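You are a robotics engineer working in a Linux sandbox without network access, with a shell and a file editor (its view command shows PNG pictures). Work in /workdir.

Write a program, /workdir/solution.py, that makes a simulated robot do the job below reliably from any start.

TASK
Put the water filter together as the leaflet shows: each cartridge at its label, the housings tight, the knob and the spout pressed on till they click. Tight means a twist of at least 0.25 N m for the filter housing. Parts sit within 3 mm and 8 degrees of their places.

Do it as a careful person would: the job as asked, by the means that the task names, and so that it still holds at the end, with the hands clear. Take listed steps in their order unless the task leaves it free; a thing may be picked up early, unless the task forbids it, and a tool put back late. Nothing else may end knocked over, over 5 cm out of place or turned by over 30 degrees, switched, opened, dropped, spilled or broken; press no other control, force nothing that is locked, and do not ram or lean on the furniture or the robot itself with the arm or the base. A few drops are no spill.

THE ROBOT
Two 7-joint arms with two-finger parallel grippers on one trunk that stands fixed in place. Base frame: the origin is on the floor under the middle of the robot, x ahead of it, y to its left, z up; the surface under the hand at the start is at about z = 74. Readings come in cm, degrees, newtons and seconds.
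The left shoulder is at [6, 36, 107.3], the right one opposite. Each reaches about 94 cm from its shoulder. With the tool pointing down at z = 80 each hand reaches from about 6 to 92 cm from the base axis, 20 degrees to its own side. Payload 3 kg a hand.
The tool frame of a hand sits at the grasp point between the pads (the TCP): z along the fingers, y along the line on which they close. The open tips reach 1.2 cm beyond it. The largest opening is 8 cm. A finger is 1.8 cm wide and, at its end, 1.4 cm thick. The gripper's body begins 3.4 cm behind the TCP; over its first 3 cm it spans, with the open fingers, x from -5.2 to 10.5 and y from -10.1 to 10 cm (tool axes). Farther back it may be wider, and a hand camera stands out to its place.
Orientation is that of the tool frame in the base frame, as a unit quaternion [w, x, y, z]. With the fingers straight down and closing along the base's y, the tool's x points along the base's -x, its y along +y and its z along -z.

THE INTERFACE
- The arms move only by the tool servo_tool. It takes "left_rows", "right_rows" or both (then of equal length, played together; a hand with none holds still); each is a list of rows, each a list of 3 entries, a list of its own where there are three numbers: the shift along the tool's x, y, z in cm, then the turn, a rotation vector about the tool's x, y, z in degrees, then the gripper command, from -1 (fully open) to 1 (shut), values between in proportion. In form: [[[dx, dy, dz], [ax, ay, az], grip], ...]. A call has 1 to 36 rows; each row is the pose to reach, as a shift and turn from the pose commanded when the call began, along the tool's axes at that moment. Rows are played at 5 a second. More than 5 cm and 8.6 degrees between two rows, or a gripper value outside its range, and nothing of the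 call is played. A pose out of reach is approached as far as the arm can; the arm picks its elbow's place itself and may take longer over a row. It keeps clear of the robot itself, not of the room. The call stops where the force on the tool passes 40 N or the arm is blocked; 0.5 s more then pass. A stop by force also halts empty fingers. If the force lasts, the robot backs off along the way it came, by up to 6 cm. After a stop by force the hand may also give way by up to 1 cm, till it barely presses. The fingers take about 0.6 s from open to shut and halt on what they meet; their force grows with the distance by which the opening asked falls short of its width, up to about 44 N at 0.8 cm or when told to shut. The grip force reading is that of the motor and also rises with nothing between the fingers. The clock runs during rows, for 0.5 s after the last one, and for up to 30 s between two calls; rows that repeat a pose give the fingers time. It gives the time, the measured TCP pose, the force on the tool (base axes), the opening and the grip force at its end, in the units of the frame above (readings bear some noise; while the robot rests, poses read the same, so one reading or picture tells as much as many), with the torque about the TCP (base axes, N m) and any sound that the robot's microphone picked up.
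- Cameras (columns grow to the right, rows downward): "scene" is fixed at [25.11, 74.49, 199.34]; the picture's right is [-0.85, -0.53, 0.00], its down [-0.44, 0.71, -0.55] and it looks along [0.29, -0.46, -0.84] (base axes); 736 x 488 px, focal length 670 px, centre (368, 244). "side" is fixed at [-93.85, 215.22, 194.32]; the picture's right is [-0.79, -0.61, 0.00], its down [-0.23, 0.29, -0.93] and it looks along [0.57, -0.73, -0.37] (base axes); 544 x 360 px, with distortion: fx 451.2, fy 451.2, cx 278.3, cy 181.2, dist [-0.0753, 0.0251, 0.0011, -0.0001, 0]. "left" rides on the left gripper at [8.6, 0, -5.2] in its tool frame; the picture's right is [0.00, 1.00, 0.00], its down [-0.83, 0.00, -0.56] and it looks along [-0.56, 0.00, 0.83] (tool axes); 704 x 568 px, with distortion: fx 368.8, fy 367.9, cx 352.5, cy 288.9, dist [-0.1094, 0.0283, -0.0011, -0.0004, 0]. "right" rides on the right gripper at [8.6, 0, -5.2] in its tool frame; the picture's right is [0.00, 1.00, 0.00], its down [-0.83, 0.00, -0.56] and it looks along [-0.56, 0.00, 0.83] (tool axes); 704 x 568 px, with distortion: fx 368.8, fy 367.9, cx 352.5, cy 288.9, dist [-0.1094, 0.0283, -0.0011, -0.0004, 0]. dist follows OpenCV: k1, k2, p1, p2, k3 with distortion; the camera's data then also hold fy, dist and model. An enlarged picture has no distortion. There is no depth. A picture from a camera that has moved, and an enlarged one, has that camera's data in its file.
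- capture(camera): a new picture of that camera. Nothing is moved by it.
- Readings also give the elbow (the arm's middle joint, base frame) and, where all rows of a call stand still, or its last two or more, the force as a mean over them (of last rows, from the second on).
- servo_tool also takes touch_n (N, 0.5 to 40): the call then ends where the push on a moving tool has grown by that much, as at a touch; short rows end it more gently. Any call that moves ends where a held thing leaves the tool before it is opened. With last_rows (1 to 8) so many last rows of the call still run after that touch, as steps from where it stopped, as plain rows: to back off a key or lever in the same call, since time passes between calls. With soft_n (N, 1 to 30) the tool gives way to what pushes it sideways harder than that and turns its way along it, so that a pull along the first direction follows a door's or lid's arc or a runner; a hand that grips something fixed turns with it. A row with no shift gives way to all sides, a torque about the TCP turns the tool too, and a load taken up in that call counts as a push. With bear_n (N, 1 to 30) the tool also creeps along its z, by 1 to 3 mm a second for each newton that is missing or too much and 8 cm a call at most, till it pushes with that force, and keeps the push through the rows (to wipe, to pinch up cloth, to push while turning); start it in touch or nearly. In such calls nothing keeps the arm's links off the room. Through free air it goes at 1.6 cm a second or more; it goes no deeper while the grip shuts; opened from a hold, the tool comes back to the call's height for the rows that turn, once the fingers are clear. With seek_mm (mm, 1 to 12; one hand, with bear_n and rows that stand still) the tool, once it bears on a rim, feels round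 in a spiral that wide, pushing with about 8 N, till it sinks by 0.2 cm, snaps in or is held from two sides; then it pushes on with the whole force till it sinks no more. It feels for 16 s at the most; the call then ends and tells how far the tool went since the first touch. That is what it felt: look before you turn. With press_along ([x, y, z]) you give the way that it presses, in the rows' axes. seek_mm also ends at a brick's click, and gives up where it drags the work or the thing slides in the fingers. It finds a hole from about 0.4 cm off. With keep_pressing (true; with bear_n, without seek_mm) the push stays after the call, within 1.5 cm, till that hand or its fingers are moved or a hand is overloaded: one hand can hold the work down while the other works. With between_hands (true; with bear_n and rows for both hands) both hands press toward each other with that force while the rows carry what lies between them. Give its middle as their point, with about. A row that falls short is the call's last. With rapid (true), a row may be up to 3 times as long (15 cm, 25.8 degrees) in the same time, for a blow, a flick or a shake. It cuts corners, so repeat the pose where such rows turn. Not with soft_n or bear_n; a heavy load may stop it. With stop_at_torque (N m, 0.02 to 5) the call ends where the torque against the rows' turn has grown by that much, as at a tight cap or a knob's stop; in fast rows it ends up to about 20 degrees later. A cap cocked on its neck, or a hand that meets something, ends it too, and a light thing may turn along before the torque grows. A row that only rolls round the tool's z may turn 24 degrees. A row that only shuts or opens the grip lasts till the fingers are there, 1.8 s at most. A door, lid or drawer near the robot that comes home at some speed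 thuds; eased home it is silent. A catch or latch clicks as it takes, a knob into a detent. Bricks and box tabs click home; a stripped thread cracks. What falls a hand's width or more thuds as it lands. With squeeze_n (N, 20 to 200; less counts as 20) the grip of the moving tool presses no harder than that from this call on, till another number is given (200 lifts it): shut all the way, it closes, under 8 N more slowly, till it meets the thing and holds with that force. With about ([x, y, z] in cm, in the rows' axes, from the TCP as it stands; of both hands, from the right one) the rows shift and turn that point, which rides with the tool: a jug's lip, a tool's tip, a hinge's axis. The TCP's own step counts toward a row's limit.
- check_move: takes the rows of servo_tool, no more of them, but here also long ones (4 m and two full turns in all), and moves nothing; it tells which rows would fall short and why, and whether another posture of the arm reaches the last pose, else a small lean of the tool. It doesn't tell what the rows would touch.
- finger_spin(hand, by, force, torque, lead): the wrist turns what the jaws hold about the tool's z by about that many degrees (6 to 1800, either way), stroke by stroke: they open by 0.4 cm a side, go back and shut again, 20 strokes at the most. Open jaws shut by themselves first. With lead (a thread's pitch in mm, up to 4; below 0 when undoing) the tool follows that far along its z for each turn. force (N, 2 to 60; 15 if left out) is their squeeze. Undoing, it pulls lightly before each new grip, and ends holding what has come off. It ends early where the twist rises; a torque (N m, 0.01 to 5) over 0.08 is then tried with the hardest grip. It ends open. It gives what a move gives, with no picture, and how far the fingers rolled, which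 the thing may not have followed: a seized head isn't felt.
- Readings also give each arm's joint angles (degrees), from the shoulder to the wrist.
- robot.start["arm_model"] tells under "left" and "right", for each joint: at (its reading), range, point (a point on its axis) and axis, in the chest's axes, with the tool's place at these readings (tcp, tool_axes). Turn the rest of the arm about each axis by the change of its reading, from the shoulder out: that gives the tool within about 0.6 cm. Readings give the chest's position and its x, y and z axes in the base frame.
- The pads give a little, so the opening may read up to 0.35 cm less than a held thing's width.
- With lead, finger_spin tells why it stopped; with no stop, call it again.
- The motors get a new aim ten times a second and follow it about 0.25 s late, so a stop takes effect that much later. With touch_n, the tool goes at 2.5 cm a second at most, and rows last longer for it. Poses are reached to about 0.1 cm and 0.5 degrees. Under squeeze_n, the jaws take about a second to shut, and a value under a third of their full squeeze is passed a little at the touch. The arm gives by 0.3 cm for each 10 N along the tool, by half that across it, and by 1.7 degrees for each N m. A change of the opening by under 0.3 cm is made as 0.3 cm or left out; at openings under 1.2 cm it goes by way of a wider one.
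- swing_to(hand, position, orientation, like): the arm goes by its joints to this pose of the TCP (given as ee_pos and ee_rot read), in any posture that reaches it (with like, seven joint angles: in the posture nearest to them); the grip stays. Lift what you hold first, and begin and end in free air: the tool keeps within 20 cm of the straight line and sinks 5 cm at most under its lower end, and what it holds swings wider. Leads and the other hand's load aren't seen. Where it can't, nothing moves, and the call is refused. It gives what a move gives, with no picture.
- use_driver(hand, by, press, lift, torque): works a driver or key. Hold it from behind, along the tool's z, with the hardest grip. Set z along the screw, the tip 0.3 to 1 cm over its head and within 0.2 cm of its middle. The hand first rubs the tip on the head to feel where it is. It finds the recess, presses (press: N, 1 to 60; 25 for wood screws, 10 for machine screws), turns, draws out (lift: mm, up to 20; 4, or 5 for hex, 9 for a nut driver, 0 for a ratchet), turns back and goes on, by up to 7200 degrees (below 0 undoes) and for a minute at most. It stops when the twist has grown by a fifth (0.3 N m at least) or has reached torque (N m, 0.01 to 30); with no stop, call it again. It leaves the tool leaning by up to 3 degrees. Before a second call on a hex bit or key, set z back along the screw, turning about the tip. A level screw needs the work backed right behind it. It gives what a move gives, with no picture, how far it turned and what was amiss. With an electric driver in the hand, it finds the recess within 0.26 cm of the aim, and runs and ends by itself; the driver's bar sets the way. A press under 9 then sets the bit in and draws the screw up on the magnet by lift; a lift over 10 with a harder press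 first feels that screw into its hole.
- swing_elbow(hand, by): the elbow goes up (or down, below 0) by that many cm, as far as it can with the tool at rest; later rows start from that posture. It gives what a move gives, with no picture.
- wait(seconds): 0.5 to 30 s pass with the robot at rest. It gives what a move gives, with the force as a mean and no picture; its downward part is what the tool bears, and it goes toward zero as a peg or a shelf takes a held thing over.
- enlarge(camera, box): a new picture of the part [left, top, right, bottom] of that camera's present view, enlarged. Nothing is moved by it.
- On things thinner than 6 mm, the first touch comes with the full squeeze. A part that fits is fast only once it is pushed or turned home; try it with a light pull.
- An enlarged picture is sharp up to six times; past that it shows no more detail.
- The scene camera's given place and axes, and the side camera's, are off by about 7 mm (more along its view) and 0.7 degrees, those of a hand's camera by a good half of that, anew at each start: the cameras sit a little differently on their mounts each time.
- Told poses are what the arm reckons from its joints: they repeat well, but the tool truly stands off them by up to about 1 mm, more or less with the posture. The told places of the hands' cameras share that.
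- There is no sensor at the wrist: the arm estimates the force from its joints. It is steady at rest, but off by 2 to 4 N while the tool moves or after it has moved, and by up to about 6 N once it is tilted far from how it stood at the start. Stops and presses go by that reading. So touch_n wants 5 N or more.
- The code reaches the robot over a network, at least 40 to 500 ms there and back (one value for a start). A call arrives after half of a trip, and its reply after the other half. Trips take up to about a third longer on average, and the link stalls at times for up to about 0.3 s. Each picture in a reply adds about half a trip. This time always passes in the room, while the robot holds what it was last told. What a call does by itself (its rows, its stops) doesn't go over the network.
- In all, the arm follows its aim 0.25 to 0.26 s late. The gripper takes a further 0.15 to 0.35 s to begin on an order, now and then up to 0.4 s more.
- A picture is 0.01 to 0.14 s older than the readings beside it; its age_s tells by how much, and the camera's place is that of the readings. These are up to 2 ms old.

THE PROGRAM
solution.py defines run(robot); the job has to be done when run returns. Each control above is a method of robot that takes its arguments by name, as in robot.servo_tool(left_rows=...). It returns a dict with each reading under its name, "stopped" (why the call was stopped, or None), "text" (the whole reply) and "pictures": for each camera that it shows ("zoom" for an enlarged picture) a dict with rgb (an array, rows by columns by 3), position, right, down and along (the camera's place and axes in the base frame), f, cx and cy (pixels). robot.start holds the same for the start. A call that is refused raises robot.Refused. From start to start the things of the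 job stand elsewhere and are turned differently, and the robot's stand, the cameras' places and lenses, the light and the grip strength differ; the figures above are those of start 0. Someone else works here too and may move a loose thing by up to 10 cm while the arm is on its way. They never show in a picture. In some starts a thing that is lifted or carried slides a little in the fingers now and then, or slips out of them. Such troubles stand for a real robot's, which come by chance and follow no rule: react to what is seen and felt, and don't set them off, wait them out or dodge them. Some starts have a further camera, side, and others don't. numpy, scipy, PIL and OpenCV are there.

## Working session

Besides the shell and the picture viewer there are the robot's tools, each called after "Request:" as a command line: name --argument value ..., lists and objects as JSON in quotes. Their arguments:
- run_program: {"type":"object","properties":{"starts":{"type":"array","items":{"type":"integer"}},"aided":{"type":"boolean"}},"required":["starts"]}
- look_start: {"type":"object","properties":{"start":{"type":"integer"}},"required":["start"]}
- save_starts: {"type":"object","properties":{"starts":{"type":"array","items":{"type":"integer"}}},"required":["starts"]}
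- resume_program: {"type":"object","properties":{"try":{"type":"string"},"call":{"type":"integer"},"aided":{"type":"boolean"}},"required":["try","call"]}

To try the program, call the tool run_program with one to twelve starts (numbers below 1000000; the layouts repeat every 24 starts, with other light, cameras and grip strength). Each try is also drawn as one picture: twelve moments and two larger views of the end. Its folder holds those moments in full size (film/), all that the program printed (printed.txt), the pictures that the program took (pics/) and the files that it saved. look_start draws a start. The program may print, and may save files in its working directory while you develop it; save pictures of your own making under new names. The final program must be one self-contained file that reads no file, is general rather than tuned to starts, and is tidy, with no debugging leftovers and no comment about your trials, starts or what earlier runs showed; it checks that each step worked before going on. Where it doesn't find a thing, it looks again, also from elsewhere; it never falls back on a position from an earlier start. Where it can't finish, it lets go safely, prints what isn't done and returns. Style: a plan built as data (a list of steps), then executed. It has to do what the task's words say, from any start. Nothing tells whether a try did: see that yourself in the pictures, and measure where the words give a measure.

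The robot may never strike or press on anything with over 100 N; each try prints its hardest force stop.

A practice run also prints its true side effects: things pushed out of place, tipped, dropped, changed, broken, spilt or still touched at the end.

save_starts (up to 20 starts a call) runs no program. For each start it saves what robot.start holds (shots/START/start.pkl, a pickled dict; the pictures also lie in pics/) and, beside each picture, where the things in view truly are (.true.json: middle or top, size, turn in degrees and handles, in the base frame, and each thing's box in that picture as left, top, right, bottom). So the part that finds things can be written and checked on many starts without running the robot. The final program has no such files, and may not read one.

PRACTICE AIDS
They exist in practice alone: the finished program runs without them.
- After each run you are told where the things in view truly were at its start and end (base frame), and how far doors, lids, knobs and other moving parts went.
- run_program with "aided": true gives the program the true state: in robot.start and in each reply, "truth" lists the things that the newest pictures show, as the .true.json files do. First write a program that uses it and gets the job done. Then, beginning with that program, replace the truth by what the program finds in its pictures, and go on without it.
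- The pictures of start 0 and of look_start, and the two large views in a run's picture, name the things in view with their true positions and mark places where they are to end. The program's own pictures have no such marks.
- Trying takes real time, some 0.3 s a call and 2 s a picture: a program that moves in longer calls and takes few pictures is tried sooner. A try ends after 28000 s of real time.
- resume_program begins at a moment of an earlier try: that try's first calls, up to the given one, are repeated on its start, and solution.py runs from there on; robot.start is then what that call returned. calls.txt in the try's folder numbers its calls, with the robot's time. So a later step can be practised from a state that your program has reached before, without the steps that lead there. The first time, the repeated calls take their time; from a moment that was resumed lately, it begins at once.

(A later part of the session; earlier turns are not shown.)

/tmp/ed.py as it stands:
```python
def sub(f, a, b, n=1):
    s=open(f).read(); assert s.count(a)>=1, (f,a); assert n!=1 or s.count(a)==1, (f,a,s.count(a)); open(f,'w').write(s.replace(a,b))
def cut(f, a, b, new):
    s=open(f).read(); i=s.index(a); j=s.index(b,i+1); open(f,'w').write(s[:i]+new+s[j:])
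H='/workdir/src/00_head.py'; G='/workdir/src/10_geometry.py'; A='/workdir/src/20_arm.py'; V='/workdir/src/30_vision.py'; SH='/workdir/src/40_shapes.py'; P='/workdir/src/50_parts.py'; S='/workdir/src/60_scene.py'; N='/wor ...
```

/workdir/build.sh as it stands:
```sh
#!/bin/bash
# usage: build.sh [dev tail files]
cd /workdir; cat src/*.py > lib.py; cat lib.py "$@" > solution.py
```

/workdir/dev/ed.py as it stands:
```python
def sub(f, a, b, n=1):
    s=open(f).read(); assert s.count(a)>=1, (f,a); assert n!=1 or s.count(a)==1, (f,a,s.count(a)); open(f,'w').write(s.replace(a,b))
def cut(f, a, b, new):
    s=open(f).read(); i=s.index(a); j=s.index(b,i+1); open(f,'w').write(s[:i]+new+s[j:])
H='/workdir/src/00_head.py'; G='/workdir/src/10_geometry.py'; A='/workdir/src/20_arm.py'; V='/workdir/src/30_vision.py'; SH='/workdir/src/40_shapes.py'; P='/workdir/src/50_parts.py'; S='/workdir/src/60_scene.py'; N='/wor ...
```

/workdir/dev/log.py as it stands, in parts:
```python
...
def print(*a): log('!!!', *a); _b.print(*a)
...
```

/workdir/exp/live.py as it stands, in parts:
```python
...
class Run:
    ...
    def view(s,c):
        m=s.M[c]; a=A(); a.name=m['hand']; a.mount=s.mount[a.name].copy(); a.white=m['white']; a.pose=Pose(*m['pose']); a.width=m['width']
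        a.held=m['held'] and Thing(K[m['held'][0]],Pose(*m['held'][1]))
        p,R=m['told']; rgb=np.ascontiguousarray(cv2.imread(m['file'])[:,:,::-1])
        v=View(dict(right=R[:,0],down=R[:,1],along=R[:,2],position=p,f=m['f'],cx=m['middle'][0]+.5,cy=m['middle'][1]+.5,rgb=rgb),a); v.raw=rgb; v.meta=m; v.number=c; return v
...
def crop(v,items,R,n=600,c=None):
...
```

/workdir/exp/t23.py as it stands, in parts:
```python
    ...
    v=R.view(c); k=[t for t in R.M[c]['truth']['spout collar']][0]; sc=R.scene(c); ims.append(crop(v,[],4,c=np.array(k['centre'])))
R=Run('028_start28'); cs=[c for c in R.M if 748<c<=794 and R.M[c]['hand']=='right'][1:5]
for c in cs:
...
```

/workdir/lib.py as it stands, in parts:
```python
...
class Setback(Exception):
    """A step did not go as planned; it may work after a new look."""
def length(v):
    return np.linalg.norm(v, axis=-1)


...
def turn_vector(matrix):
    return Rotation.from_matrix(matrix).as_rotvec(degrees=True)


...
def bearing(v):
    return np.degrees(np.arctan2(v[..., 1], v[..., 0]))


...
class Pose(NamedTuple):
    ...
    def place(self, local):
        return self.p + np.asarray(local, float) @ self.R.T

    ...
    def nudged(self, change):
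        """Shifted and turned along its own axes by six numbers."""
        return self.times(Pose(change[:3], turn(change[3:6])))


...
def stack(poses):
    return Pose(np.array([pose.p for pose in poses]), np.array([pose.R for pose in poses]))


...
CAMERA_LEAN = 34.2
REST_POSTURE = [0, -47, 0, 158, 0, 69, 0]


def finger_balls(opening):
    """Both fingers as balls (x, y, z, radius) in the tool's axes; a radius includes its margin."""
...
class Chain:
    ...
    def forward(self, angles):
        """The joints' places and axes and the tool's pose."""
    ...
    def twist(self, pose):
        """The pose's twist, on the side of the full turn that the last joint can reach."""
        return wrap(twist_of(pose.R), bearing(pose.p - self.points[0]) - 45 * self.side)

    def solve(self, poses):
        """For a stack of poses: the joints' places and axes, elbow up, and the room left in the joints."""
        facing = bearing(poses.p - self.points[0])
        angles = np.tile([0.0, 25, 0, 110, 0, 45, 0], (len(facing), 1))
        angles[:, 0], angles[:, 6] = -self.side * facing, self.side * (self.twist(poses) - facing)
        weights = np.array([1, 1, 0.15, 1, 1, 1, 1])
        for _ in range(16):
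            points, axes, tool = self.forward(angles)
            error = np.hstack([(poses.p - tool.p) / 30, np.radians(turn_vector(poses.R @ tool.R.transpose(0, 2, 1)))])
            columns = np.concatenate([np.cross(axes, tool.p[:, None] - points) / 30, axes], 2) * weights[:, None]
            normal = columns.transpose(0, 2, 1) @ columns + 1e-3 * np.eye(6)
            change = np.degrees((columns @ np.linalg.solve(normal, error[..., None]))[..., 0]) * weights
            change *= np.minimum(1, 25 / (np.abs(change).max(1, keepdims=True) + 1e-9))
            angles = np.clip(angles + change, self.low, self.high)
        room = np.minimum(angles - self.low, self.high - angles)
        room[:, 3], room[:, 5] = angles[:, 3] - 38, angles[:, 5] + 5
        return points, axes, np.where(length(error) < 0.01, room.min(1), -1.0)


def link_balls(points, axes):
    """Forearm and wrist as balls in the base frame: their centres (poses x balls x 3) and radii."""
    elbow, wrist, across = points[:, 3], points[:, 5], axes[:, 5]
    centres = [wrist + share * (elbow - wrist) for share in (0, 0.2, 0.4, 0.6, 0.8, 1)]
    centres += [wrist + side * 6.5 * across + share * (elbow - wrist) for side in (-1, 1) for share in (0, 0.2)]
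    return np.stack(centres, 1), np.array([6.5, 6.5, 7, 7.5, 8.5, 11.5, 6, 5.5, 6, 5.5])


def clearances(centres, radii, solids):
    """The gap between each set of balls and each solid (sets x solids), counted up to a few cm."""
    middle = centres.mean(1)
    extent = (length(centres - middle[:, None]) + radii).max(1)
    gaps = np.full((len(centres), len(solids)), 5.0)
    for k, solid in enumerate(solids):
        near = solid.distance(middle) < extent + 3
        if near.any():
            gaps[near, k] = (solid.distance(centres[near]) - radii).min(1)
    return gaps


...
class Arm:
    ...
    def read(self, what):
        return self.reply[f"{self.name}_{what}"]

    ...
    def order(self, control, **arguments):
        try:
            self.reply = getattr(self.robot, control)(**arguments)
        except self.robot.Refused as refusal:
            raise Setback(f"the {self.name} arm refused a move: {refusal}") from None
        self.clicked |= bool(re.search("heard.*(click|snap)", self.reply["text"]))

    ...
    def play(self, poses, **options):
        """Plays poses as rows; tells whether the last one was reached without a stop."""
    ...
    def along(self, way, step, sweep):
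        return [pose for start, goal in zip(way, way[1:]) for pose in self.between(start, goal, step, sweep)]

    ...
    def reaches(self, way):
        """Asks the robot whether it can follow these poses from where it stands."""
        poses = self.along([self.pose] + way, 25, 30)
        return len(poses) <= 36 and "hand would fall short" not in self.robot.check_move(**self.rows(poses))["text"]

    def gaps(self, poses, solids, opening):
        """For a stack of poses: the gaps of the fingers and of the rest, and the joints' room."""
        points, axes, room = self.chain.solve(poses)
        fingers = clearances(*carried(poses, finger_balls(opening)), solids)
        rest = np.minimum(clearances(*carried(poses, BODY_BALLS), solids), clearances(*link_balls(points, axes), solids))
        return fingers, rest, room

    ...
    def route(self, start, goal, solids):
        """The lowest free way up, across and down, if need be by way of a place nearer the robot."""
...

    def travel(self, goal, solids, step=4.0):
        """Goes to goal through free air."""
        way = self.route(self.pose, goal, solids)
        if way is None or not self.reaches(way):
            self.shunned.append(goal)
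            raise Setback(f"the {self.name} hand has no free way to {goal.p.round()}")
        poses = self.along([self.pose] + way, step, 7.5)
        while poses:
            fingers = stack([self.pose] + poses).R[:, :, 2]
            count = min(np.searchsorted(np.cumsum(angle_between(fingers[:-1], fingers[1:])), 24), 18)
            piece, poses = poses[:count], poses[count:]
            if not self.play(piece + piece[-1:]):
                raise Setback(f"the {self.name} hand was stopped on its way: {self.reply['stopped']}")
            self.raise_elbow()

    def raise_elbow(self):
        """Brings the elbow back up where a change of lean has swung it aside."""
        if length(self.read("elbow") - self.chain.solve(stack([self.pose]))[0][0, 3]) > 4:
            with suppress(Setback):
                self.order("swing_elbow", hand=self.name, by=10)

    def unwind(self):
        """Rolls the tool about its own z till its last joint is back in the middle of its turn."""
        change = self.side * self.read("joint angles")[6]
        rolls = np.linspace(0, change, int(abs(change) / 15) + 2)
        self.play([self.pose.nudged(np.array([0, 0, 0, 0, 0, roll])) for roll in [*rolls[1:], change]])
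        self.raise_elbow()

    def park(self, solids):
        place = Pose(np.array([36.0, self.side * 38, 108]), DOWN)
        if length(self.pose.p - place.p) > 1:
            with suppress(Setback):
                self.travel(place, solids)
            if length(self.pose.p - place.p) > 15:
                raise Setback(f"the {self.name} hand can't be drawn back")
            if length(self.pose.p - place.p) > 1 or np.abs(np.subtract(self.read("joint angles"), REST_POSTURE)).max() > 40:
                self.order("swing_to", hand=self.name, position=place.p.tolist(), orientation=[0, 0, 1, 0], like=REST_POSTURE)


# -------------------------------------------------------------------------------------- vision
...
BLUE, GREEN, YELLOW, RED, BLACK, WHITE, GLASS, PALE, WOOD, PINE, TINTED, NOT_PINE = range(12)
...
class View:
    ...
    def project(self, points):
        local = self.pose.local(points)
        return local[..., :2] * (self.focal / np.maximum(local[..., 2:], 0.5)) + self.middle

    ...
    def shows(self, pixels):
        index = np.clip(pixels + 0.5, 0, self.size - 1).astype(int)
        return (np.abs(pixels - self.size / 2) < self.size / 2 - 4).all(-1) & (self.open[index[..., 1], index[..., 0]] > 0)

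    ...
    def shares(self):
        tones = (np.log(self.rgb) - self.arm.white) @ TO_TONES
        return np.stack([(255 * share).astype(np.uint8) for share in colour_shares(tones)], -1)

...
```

```bash
cd /workdir; grep -c seek_mm runs/02[1-8]*/log.txt | grep -v ':0'; grep -B3 -A2 seek_mm runs/028_start{24,26,27,28,29,30,31,32,33,34,35}/log.txt | cut -c1-230 | head -60; echo; grep -h 'see_held' runs/028*/log.txt | awk '{print}' | grep -v seal | sed 's/.*see_held//' | cut -c1-170 | grep -E 'spout|knob|collar'
```

```text
runs/021_start27/log.txt:2
runs/023_start25/log.txt:1
runs/023_start27/log.txt:1
runs/028_start25/log.txt:8
runs/028_start31/log.txt:1
runs/028_start34/log.txt:1
runs/028_start35/log.txt:1
runs/028_start31/log.txt- 1373 c685    fit see_held knob [685] share 0.72 moved [-0.02 -0.01 -0.05] [ 0.   -0.48  0.  ] at [ 72.36 -13.05  81.64] TRUE d [ 0.04 -0.05 -0.04] tilt 0 yaw 153.0 
runs/028_start31/log.txt- 1373 c685    fit track_base base [685] share 0.86 moved [-0.12  0.16  0.  ] [-0.    0.   -0.02] at [68.25 -0.44 77.5 ] TRUE d [ 0.05 -0.06 -0.4 ] tilt 0 yaw -88.0 yaw -88.6
runs/028_start31/log.txt- 1381 c690       servo r {'touch_n': 6} [ 72.12 -12.85  80.83] F [-1.3, 0.7, -0.8] w 2.7 gf 25.8 stopped in row 7 (right hand): the force on the tool changed by as much as was asked; the 
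runs/028_start31/log.txt: 1388 c691       servo r {'bear_n': 8, 'seek_mm': 4, 'press_along': [-0.34, 0.0, 0.94]} [ 72.12 -12.94  79.58] F [-1.4, 0.9, 0.7] w 2.7 gf 25.9 stopped in row 4 (right hand): it sank and bears again, or is
runs/028_start31/log.txt- 1390 c692       servo r {'touch_n': 6} [ 72.16 -12.92  79.58] F [-1.9, 0.4, 0.6] w 2.7 gf 26.2 stopped in row 2 (right hand): the force on the tool changed by as much as was asked; the 
runs/028_start31/log.txt- 1393 c693       servo r {'bear_n': 25, 'press_along': [-0.35, -0.01, 0.94]} [ 72.21 -12.89  79.35] F [-13.9, -3.6, 24.7] w 2.7 gf 25.7  heard: snap
--
runs/028_start34/log.txt- 1072 c563    fit see_held knob [563] share 0.74 moved [ 0.08  0.   -0.03] [-0.   -0.35 -0.  ] at [ 66.38 -24.21  81.62] TRUE d [ 0.02 -0.09 -0.02] tilt 0 yaw 73.0 
runs/028_start34/log.txt- 1072 c563    fit track_base base [563] share 0.87 moved [-0.06  0.06  0.  ] [0.   0.   0.02] at [ 63.26 -11.58  77.5 ] TRUE d [ 0.04 -0.12 -0.4 ] tilt 0 yaw -93.0 yaw -92.5
runs/028_start34/log.txt- 1076 c566       servo r {'touch_n': 6} [ 66.41 -24.25  80.84] F [0.4, -0.8, 0.4] w 2.74 gf 23.6 stopped in row 7 (right hand): the force on the tool changed by as much as was asked; the 
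runs/028_start34/log.txt: 1079 c567       servo r {'bear_n': 8, 'seek_mm': 4, 'press_along': [-0.35, -0.0, 0.94]} [ 66.4  -24.28  79.6 ] F [-1.0, -1.0, 1.5] w 2.74 gf 24.0 stopped in row 4 (right hand): it sank and bears again, or
runs/028_start34/log.txt- 1080 c568       servo r {'touch_n': 6} [ 66.4  -24.29  79.61] F [-0.5, -1.0, 0.4] w 2.74 gf 24.8 stopped in row 2 (right hand): the force on the tool changed by as much as was asked; the 
runs/028_start34/log.txt- 1084 c569       servo r {'bear_n': 25, 'press_along': [-0.35, -0.0, 0.94]} [ 66.5  -24.37  79.17] F [-9.9, -2.6, 24.0] w 2.75 gf 23.9  heard: snap
--
runs/028_start35/log.txt- 1382 c725    fit see_held knob [725] share 0.69 moved [ 0.18  0.02 -0.06] [-0.   -2.36  0.  ] at [ 73.29 -13.43  81.7 ] TRUE d [0.11 0.33 0.  ] tilt 0 yaw 129.0 
runs/028_start35/log.txt- 1382 c725    fit track_base base [725] share 0.75 moved [-0.02  0.01  0.  ] [0.   0.   0.23] at [68.83 -0.99 77.5 ] TRUE d [ 0.07 -0.01 -0.4 ] tilt 0 yaw -86.0 yaw -85.8
runs/028_start35/log.txt- 1385 c727       servo r {'touch_n': 6} [ 73.46 -12.94  81.09] F [0.2, 0.2, 1.1] w 2.69 gf 30.8 stopped in row 6 (right hand): the force on the tool changed by as much as was asked; the 
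runs/028_start35/log.txt: 1390 c728       servo r {'bear_n': 8, 'seek_mm': 4, 'press_along': [0.3, 0.0, 0.95]} [ 73.35 -13.28  79.65] F [-0.5, 0.5, 0.0] w 2.69 gf 31.4 stopped in row 4 (right hand): it sank and bears again, or is 
runs/028_start35/log.txt- 1391 c729       servo r {'touch_n': 6} [ 73.39 -13.29  79.65] F [0.3, 0.7, -1.8] w 2.69 gf 30.9 stopped in row 2 (right hand): the force on the tool changed by as much as was asked; the 
runs/028_start35/log.txt- 1395 c730       servo r {'bear_n': 25, 'press_along': [0.31, 0.01, 0.95]} [ 73.35 -13.27  79.49] F [-11.3, -3.8, 26.4] w 2.69 gf 30.9  heard: snap

 knob [711] share 0.74 moved [ 0.08  0.01 -0.05] [-0.   -1.96  0.  ] at [72.64 -7.84 81.7 ] TRUE d [-0.04  0.14 -0.1 ] tilt 0 yaw 141.0 
 collar [744] share 0.73 moved [-0.04 -0.02 -0.07] [0. 0. 0.] at [66.23 -8.21 81.9 ] TRUE d [-0.03  0.11 -0.  ] tilt 0 yaw -102.0 
 spout [777] share 0.39 moved [-0.01 -0.16 -0.  ] [ 1.57 -0.1   0.  ] at [66.39 -7.83 89.16] TRUE d [0.   0.16 0.05] tilt 2 yaw -89.0 yaw -86.3
 knob [974] share 0.74 moved [ 0.1   0.01 -0.06] [-0.  -1.4 -0. ] at [ 75.62 -13.58  81.79] TRUE d [ 0.18 -0.02 -0.09] tilt 0 yaw -28.0 
 collar [1009] share 0.61 moved [ 0.01 -0.02  0.06] [0.   0.05 0.  ] at [ 69.15 -13.26  81.85] TRUE d [ 0.05 -0.04 -0.05] tilt 1 yaw 30.0 
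 spout [1417] share 0.37 moved [ 0.21  0.01 -0.02] [-0.1   1.88  0.  ] at [ 69.6  -13.32  89.23] TRUE d [ 0.09 -0.7   0.1 ] tilt 4 yaw -86.0 yaw -93.4
 knob [711] share 0.72 moved [ 0.01 -0.02  0.01] [ 0.   -0.27  0.  ] at [ 72.89 -23.07  81.81] TRUE d [ 0.11  0.07 -0.01] tilt 0 yaw 16.0 
 collar [741] share 0.62 moved [-0.12 -0.02  0.01] [0.   0.44 0.  ] at [ 66.58 -23.86  81.78] TRUE d [0.02 0.06 0.02] tilt 0 yaw -116.0 
 spout [776] share 0.47 moved [-0.   -0.01  0.  ] [ 0.23 -0.12  0.  ] at [ 66.53 -23.77  89.26] TRUE d [ 0.14  0.05 -0.07] tilt 1 yaw -83.0 yaw -82.4
 knob [686] share 0.73 moved [-0.02  0.    0.  ] [-0.   -0.02 -0.  ] at [ 70.6  -13.5   81.61] TRUE d [-0.    0.   -0.01] tilt 0 yaw -22.0 
 collar [718] share 0.53 moved [0.09 0.   0.12] [ 0.   -1.21 -0.  ] at [ 64.28 -13.82  81.73] TRUE d [0.02 0.02 0.17] tilt 0 yaw 34.0 
 knob [598] share 0.72 moved [ 0.02 -0.01 -0.06] [ 0.   -0.33  0.  ] at [ 70.5  -12.7   81.69] TRUE d [ 0.1   0.   -0.09] tilt 0 yaw -103.0 
 collar [635] share 0.63 moved [-0.07 -0.    0.11] [-0.    2.58  0.  ] at [ 64.16 -12.17  81.75] TRUE d [-0.16 -0.03  0.05] tilt 0 yaw 4.0 
 spout [668] share 0.59 moved [ 0.12 -0.07 -0.01] [0.66 1.16 0.  ] at [ 64.26 -12.1   89.35] TRUE d [ 0.03  0.08 -0.09] tilt 2 yaw -95.0 yaw -93.5
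 knob [685] share 0.72 moved [-0.02 -0.01 -0.05] [ 0.   -0.48  0.  ] at [ 72.36 -13.05  81.64] TRUE d [ 0.04 -0.05 -0.04] tilt 0 yaw 153.0 
 collar [727] share 0.59 moved [-0.03 -0.01 -0.01] [-0.    1.96  0.  ] at [ 65.83 -13.11  81.96] TRUE d [-0.13  0.01  0.04] tilt 0 yaw 163.0 
 spout [763] share 0.61 moved [-0.03  0.05  0.  ] [-0.33 -0.24  0.  ] at [ 65.85 -13.23  89.38] TRUE d [0.15 0.14 0.01] tilt 0 yaw -89.0 yaw -88.2
 knob [797] share 0.73 moved [ 0.08 -0.01 -0.05] [ 0.   -0.04  0.  ] at [66.64 -8.2  81.83] TRUE d [ 0.06  0.   -0.03] tilt 0 yaw 168.0 
 collar [836] share 0.61 moved [-0.08 -0.    0.04] [-0.   2.2  0. ] at [60.5  -7.28 81.95] TRUE d [0.   0.08 0.05] tilt 0 yaw 7.0 
 knob [744] share 0.73 moved [-0.   -0.   -0.06] [ 0.   -0.56  0.  ] at [ 74.94 -18.82  81.75] TRUE d [-0.04  0.02 -0.05] tilt 0 yaw 94.0 
 collar [776] share 0.57 moved [-0.    0.    0.06] [-0.   -0.23 -0.  ] at [ 68.51 -18.46  81.86] TRUE d [-0.01 -0.04  0.04] tilt 3 yaw -97.0 
 spout [813] share 0.62 moved [-0.03 -0.08  0.01] [ 0.64 -0.22 -0.  ] at [ 68.51 -18.31  89.37] TRUE d [ 0.08 -0.11  0.02] tilt 1 yaw -94.0 yaw -93.6
 knob [563] share 0.74 moved [ 0.08  0.   -0.03] [-0.   -0.35 -0.  ] at [ 66.38 -24.21  81.62] TRUE d [ 0.02 -0.09 -0.02] tilt 0 yaw 73.0 
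 collar [658] share 0.61 moved [ 0.07  0.02 -0.04] [-0.    0.45 -0.  ] at [ 60.07 -23.99  81.96] TRUE d [ 0.03 -0.11 -0.06] tilt 0 yaw -31.0 
 spout [688] share 0.45 moved [-0.04 -0.13  0.01] [ 1.33 -0.4   0.  ] at [ 59.87 -23.78  89.12] TRUE d [ 0.03  0.11 -0.03] tilt 2 yaw -95.0 yaw -92.6
 knob [725] share 0.69 moved [ 0.18  0.02 -0.06] [-0.   -2.36  0.  ] at [ 73.29 -13.43  81.7 ] TRUE d [0.11 0.33 0.  ] tilt 0 yaw 129.0 
 collar [761] share 0.58 moved [-0.04 -0.01 -0.01] [-0.    2.53  0.  ] at [ 66.94 -13.7   82.01] TRUE d [-0.24 -0.1  -0.01] tilt 0 yaw 176.0 
 spout [795] share 0.48 moved [ 0.14  0.   -0.01] [0.2  1.29 0.  ] at [ 67.36 -13.53  89.34] TRUE d [-0.08  0.11  0.05] tilt 2 yaw -86.0 yaw -85.5
```

```bash
cd /workdir; cat > /tmp/e1.py <<'EOF'
exec(open('/workdir/dev/ed.py').read())
cut(A, '    def solve(self, poses):', 'def link_balls', '''    def nearer(self, angles, poses, weights):
        """The angles after one least-squares step toward a stack of poses, and how far off they were before."""
        points, axes, tool = self.forward(angles)
        error = np.hstack([(poses.p - tool.p) / 30, np.radians(turn_vector(poses.R @ tool.R.transpose(0, 2, 1)))])
        columns = np.concatenate([np.cross(axes, tool.p[:, None] - points) / 30, axes], 2) * weights[:, None]
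        normal = columns.transpose(0, 2, 1) @ columns + 1e-3 * np.eye(6)
        change = np.degrees((columns @ np.linalg.solve(normal, error[..., None]))[..., 0]) * weights
        change *= np.minimum(1, 25 / (np.abs(change).max(1, keepdims=True) + 1e-9))
        return np.clip(angles + change, self.low, self.high), length(error)

    def solve(self, poses):
        """For a stack of poses: the joints' angles with the elbow up, and the room left in the joints."""
        facing = bearing(poses.p - self.points[0])
        angles = np.tile([0.0, 25, 0, 110, 0, 45, 0], (len(facing), 1))
        angles[:, 0], angles[:, 6] = -self.side * facing, self.side * (self.twist(poses) - facing)
        for _ in range(16):
            angles, error = self.nearer(angles, poses, np.array([1, 1, 0.15, 1, 1, 1, 1]))
        room = np.minimum(angles - np.maximum(self.low, EASY_LOW), np.minimum(self.high, EASY_HIGH) - angles)
        return angles, np.where(error < 0.01, room.min(1), -1.0)

    def follow(self, angles, poses):
        """The angles at each of these poses, as the arm comes to them one by one with the least turning."""
        found = [np.array([angles])]
        for pose in poses:
            half_way = self.nearer(found[-1], stack([pose]), np.ones(7))[0]
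            found.append(self.nearer(half_way, stack([pose]), np.ones(7))[0])
        return np.vstack(found[1:])

    def balls(self, angles):
        """Forearm and wrist as balls in the base frame, the elbow's first: their centres (poses x balls x 3) and radii."""
        points, axes, _ = self.forward(angles)
        elbow, wrist, across = points[:, 3], points[:, 5], axes[:, 5]
        centres = [wrist + share * (elbow - wrist) for share in (1, 0.8, 0.6, 0.4, 0.2, 0)]
        centres += [wrist + side * 6.5 * across + share * (elbow - wrist) for side in (-1, 1) for share in (0, 0.2)]
        return np.stack(centres, 1), np.array([11.5, 8.5, 7.5, 7, 6.5, 6.5, 6, 5.5, 6, 5.5])


''')
cut(A, 'def link_balls', 'def clearances', '')
sub(A, 'REST_POSTURE = [0, -47, 0, 158, 0, 69, 0]\n', '''REST_POSTURE = [0, -47, 0, 158, 0, 69, 0]
EASY_LOW = (-180, -180, -180, 38, -125, 6, -360)        # within these the elbow and the wrist stay bent
EASY_HIGH = (180, 180, 180, 180, 125, 180, 360)
''')
sub(A, '''        points, axes, room = self.chain.solve(poses)
        fingers''', '''        angles, room = self.chain.solve(poses)
        fingers''')
sub(A, 'clearances(*link_balls(points, axes), solids))', 'clearances(*self.chain.balls(angles), solids))')
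cut(A, '    def travel(self', '    def unwind', '''    def travel(self, goal, solids, step=4.0):
        """Goes to goal through free air, and halts wherever the elbow has to be brought back up."""
        self.straighten(solids)
        way = self.route(self.pose, goal, solids)
        if way is None or not self.reaches(way):
            self.shunned.append(goal)
            raise Setback(f"the {self.name} hand has no free way to {goal.p.round()}")
        poses = self.along([self.pose] + way, step, 7.5)
        while poses:
            strays = self.strays(self.chain.follow(self.read("joint angles"), poses[:30]), solids)
            count = max(np.append(strays > 1, True).argmax(), 2)
            piece, poses = poses[:count], poses[count:]
            if not self.play(piece + piece[-1:]):
                if not self.lost_hold:
                    self.shunned.append(goal)
                raise Setback(f"the {self.name} hand was stopped on its way: {self.reply['stopped']}")
            self.straighten(solids)

    def strays(self, angles, solids):
        """How far the elbow is from its planned place at these angles, as a share of what the room there allows."""
        planned, radii = self.chain.balls(self.chain.solve(self.chain.forward(angles)[2])[0])
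        allowed = np.clip(clearances(planned, radii, solids).min(1), 1.5, 5)
        return length(self.chain.balls(angles)[0] - planned)[:, 0] / allowed

    def swing_to(self, pose, angles):
        x, y, z, w = Rotation.from_matrix(pose.R).as_quat()
        self.order("swing_to", hand=self.name, position=pose.p.tolist(), orientation=[w, x, y, z], like=list(angles))

    def straighten(self, solids):
        """Brings the elbow back up, with the tool at rest, where it has strayed aside."""
        now, planned = np.array(self.read("joint angles")), self.chain.solve(stack([self.pose]))[0][0]
        if self.strays(now[None], solids)[0] > 0.6:
            with suppress(Setback):
                if length(self.chain.forward((now + planned)[None] / 2)[2].p[0] - self.pose.p) < 1:
                    self.swing_to(self.pose, planned)
                else:
                    self.order("swing_elbow", hand=self.name, by=10)

''')
sub(A, '''        self.play([self.pose.nudged(np.array([0, 0, 0, 0, 0, roll])) for roll in [*rolls[1:], change]])
        self.raise_elbow()
''', '''        self.play([self.pose.nudged(np.array([0, 0, 0, 0, 0, roll])) for roll in [*rolls[1:], change]])
''')
sub(A, '''self.order("swing_to", hand=self.name, position=place.p.tolist(), orientation=[0, 0, 1, 0], like=REST_POSTURE)''', 'self.swing_to(place, REST_POSTURE)')
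EOF
python3 /tmp/e1.py; ./build.sh; cat exp/t7.py | head -40; cat exp/data.py | head -60
```

```text
from data import *
K={k.name:k for k in [HOUSING,KNOB,COLLAR,SEAL,BASE,ROOM,LEAFLET,SEAL_BOARD,SPOUT_BOARD,SPOUT]+CARTRIDGES}
NAMES={'housing':'filter housing','knob':'flow knob','collar':'spout collar','seal':'housing seal'}
def world(s): return [Thing(K[n],Pose(*p)) for n,p in pickle.load(open(f'/workdir/exp/world{s}.pkl','rb'))]
def crop(v,th,R,n=400):
    c=th.pose.p; q=v.project(c); r=R*v.focal/length(c-v.pose.p); k=r/(n/2); A=np.array([[k,0,q[0]-r],[0,k,q[1]-r]])
    im=cv2.warpAffine(pic(v.meta)['rgb'],A,(n,n),flags=cv2.WARP_INVERSE_MAP|cv2.INTER_CUBIC); im=np.clip(im*(170/np.percentile(im,98)),0,255).astype('u1')
    for p in (v.project(th.pose.place(th.shape.outline(th.pose.local(v.pose.p))[0]))-q+r)/k: cv2.circle(im,(int(p[0]*16),int(p[1]*16)),18,(255,0,255),-1,cv2.LINE_AA,4)
    return im
if __name__=='__main__':
  ims=[]
  for s,names in ((25,('housing','knob','collar')),(32,('housing','sediment cartridge','seal')),(26,('carbon cartridge',))):
    V,T,b=scene(s,('close',)); W=world(s); done=set()
    for th in W[5:]:
        if th.shape.name not in names or (th.shape is SEAL and 1 in done): continue
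        if th.shape is SEAL: done.add(1)
        vs=[v for v in V if length(np.array(v.meta['target'])-th.pose.p)<2]
        if not vs: continue
        th.pose,q=refit(th.shape,th.pose,vs,[x for o in W if o is not th for x in o.solids()])
        t=min(T,key=lambda t:length(th.pose.p-t['centre'])); print(s,th.shape.name,th.pose.p-t['centre'],th.tilt.round(1),t['tilt'],q)
        ims+=[crop(v,th,1.35*np.hypot(th.shape.radius,th.shape.half)) for v in vs]
  sheet(ims[:20],'../v/a.png',5,400)
import pickle,glob,cv2,numpy as np
def load(s,run='013'):
    d=f'/workdir/runs/{run}_start{s}'; M=pickle.load(open(d+'/meta.pkl','rb')); F=sorted(glob.glob(d+'/pics/*_zoom.png'),key=lambda f:int(f.split('/')[-1].split('_')[0]))
    assert len(M)==len(F),(len(M),len(F))
    for m,f in zip(M,F): m['file']=f
    return M
def pic(m): return dict(m['pic'],rgb=np.ascontiguousarray(cv2.imread(m['file'])[:,:,::-1]))
def truth(M):
    T={}
    for m in M:
        for t in m['truth']:
            k=[k for k in T if k[0]==t['name'] and np.linalg.norm(np.array(T[k]['centre'])-t['centre'])<2.5]
            T[k[0] if k else (t['name'],len(T))]=t
    return list(T.values())
def sheet(ims,out,cols,w):
    ims=[cv2.resize(i,(w,int(ims[0].shape[0]*w/ims[0].shape[1])),interpolation=cv2.INTER_AREA) for i in ims]
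    while len(ims)%cols: ims.append(ims[0]*0)
    cv2.imwrite(out,np.vstack([np.hstack(ims[j:j+cols]) for j in range(0,len(ims),cols)])[:,:,::-1])
import sys; sys.path.insert(0,'/workdir')
from lib import *
np.set_printoptions(precision=2,suppress=True,linewidth=170)
class FakeArm:
    def __init__(s,name): s.name=name; s.mount=np.zeros(6); s.white=np.zeros(3,'f4')
def view(m,arm):
    arm.pose=Pose(*m['pose']); arm.width=m['width']; v=View(pic(m),arm); v.meta=m; return v
def draw(v,items,mask=True):
    im=pic(v.meta)['rgb'].copy()
    if mask: im[v.open==0]//=2
    for pose,outline in items:
        for q in v.project(pose.place(outline(pose.local(v.pose.p))[0])):
            if abs(q).max()<3000: cv2.circle(im,(int(q[0]*16),int(q[1]*16)),14,(255,0,255),-1,cv2.LINE_AA,4)
    return im
def scene(s,tags=None):
    M=load(s); CAL=pickle.load(open('/workdir/exp/cal.pkl','rb')); A={}
    for h in('left','right'):
        A[h]=FakeArm(h); A[h].mount,A[h].white,b=CAL[s,h]
    return [view(m,A[m['hand']]) for m in M if tags is None or m['tag'].split()[0] in tags],truth(M),Pose(*b)
```

```bash
cd /workdir; grep -h 'check_seat' runs/028*/log.txt | grep -E 'spout|collar' | sed 's/.*check_seat//' | cut -c1-170; cd exp; cat > t24.py <<'EOF'
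from live import *
ims=[]
R=Run('028_start28'); cs=[c for c in R.M if 748<c<=794]
for c in cs:
    v=R.view(c); k=np.array([61.6,-35.2,75.8])
    if not v.shows(v.project(k)): continue
    a=crop(v,[],11,n=350,c=k); v.raw=np.repeat(v.shares[...,PALE:PALE+1],3,2); b=crop(v,[],11,n=350,c=k); ims.append(np.vstack([a,b]))
print(len(ims))
cv2.imwrite('../v/a.png',np.hstack(ims[:6])[::1,::1,::-1])
EOF
python3 t24.py
```

```text
 collar [755, 758] share 0.51 moved [ 0.07 -0.09 -0.02] [ 0.  0. -0.] at [66.44 -8.07 78.18] TRUE d [-0.14  0.07  0.02] tilt 0 yaw -103.0 
 spout [788, 791] share 0.35 moved [ 0.12 -0.    0.09] [ 0.37  0.93 -1.61] at [66.42 -7.38 85.35] TRUE d [-0.45 -0.6   0.2 ] tilt 0 yaw -89.0 yaw -87.8
 collar [1018, 1021] share 0.43 moved [ 0.11 -0.01 -0.07] [ 0.  0. -0.] at [ 69.39 -13.26  78.13] TRUE d [ 0.01 -0.04  0.07] tilt 0 yaw 30.0 
 collar [751, 754] share 0.55 moved [-0.02 -0.03 -0.11] [0. 0. 0.] at [ 66.54 -23.82  78.09] TRUE d [0.06 0.02 0.11] tilt 0 yaw -116.0 
 spout [789, 792] share 0.52 moved [ 0.07  0.   -0.07] [-0.33  0.59 -0.16] at [ 66.61 -23.81  85.46] TRUE d [0.14 0.07 0.1 ] tilt 0 yaw -83.0 yaw -82.7
 collar [729, 732] share 0.55 moved [ 0.05  0.05 -0.08] [ 0.  0. -0.] at [ 64.29 -13.7   78.12] TRUE d [ 0.01 -0.    0.08] tilt 0 yaw 34.0 
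 collar [645, 648] share 0.42 moved [-0.07 -0.01  0.02] [-0.  0.  0.] at [ 64.11 -12.18  78.22] TRUE d [-0.01  0.08 -0.02] tilt 0 yaw 4.0 
 spout [679, 682] share 0.60 moved [ 0.05 -0.12  0.16] [ 0.37 -0.2  -1.51] at [ 64.08 -12.18  85.71] TRUE d [ 0.    0.05 -0.1 ] tilt 0 yaw -95.0 yaw -95.3
 collar [738, 741] share 0.61 moved [ 0.02  0.04 -0.04] [0. 0. 0.] at [ 65.94 -13.13  78.16] TRUE d [-0.14  0.13  0.04] tilt 0 yaw 164.0 
 spout [776, 779] share 0.67 moved [0.08 0.04 0.16] [0.16 0.03 0.16] at [ 65.86 -13.03  85.69] TRUE d [ 0.07 -0.06 -0.09] tilt 0 yaw -88.0 yaw -88.4
 collar [845, 848] share 0.21 moved [ 0.18  0.03 -0.1 ] [-0. -0. -0.] at [60.46 -7.84 78.13] TRUE d [-0.06  0.44  0.07] tilt 0 yaw 8.0 
 collar [787, 790] share 0.46 moved [ 0.05  0.07 -0.05] [-0.  0.  0.] at [ 68.58 -18.36  78.15] TRUE d [-0.08 -0.04  0.05] tilt 0 yaw -98.0 
 spout [826, 829] share 0.31 moved [0.07 0.09 0.08] [-0.64  0.18  1.19] at [ 68.64 -18.68  85.68] TRUE d [ 0.34  0.23 -0.09] tilt 0 yaw -94.0 yaw -92.0
 collar [666, 669] share 0.44 moved [ 0.05 -0.03 -0.15] [0. 0. 0.] at [ 60.05 -23.99  78.05] TRUE d [-0.05 -0.01  0.15] tilt 0 yaw -32.0 
 spout [701, 704] share 0.51 moved [ 0.06 -0.   -0.03] [ 0.04  0.4  -1.38] at [ 60.07 -24.02  85.57] TRUE d [ 0.07 -0.02  0.01] tilt 0 yaw -95.0 yaw -93.8
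 collar [773, 776] share 0.44 moved [ 0.06 -0.08  0.06] [ 0. -0.  0.] at [ 67.26 -13.65  78.26] TRUE d [-0.16 -0.05 -0.06] tilt 0 yaw 177.0 
 spout [806, 809] share 0.58 moved [-0.11 -0.11  0.22] [1.24 0.24 0.74] at [ 66.77 -13.5   85.72] TRUE d [ 0.16 -0.12 -0.13] tilt 0 yaw -86.0 yaw -85.2
8
```

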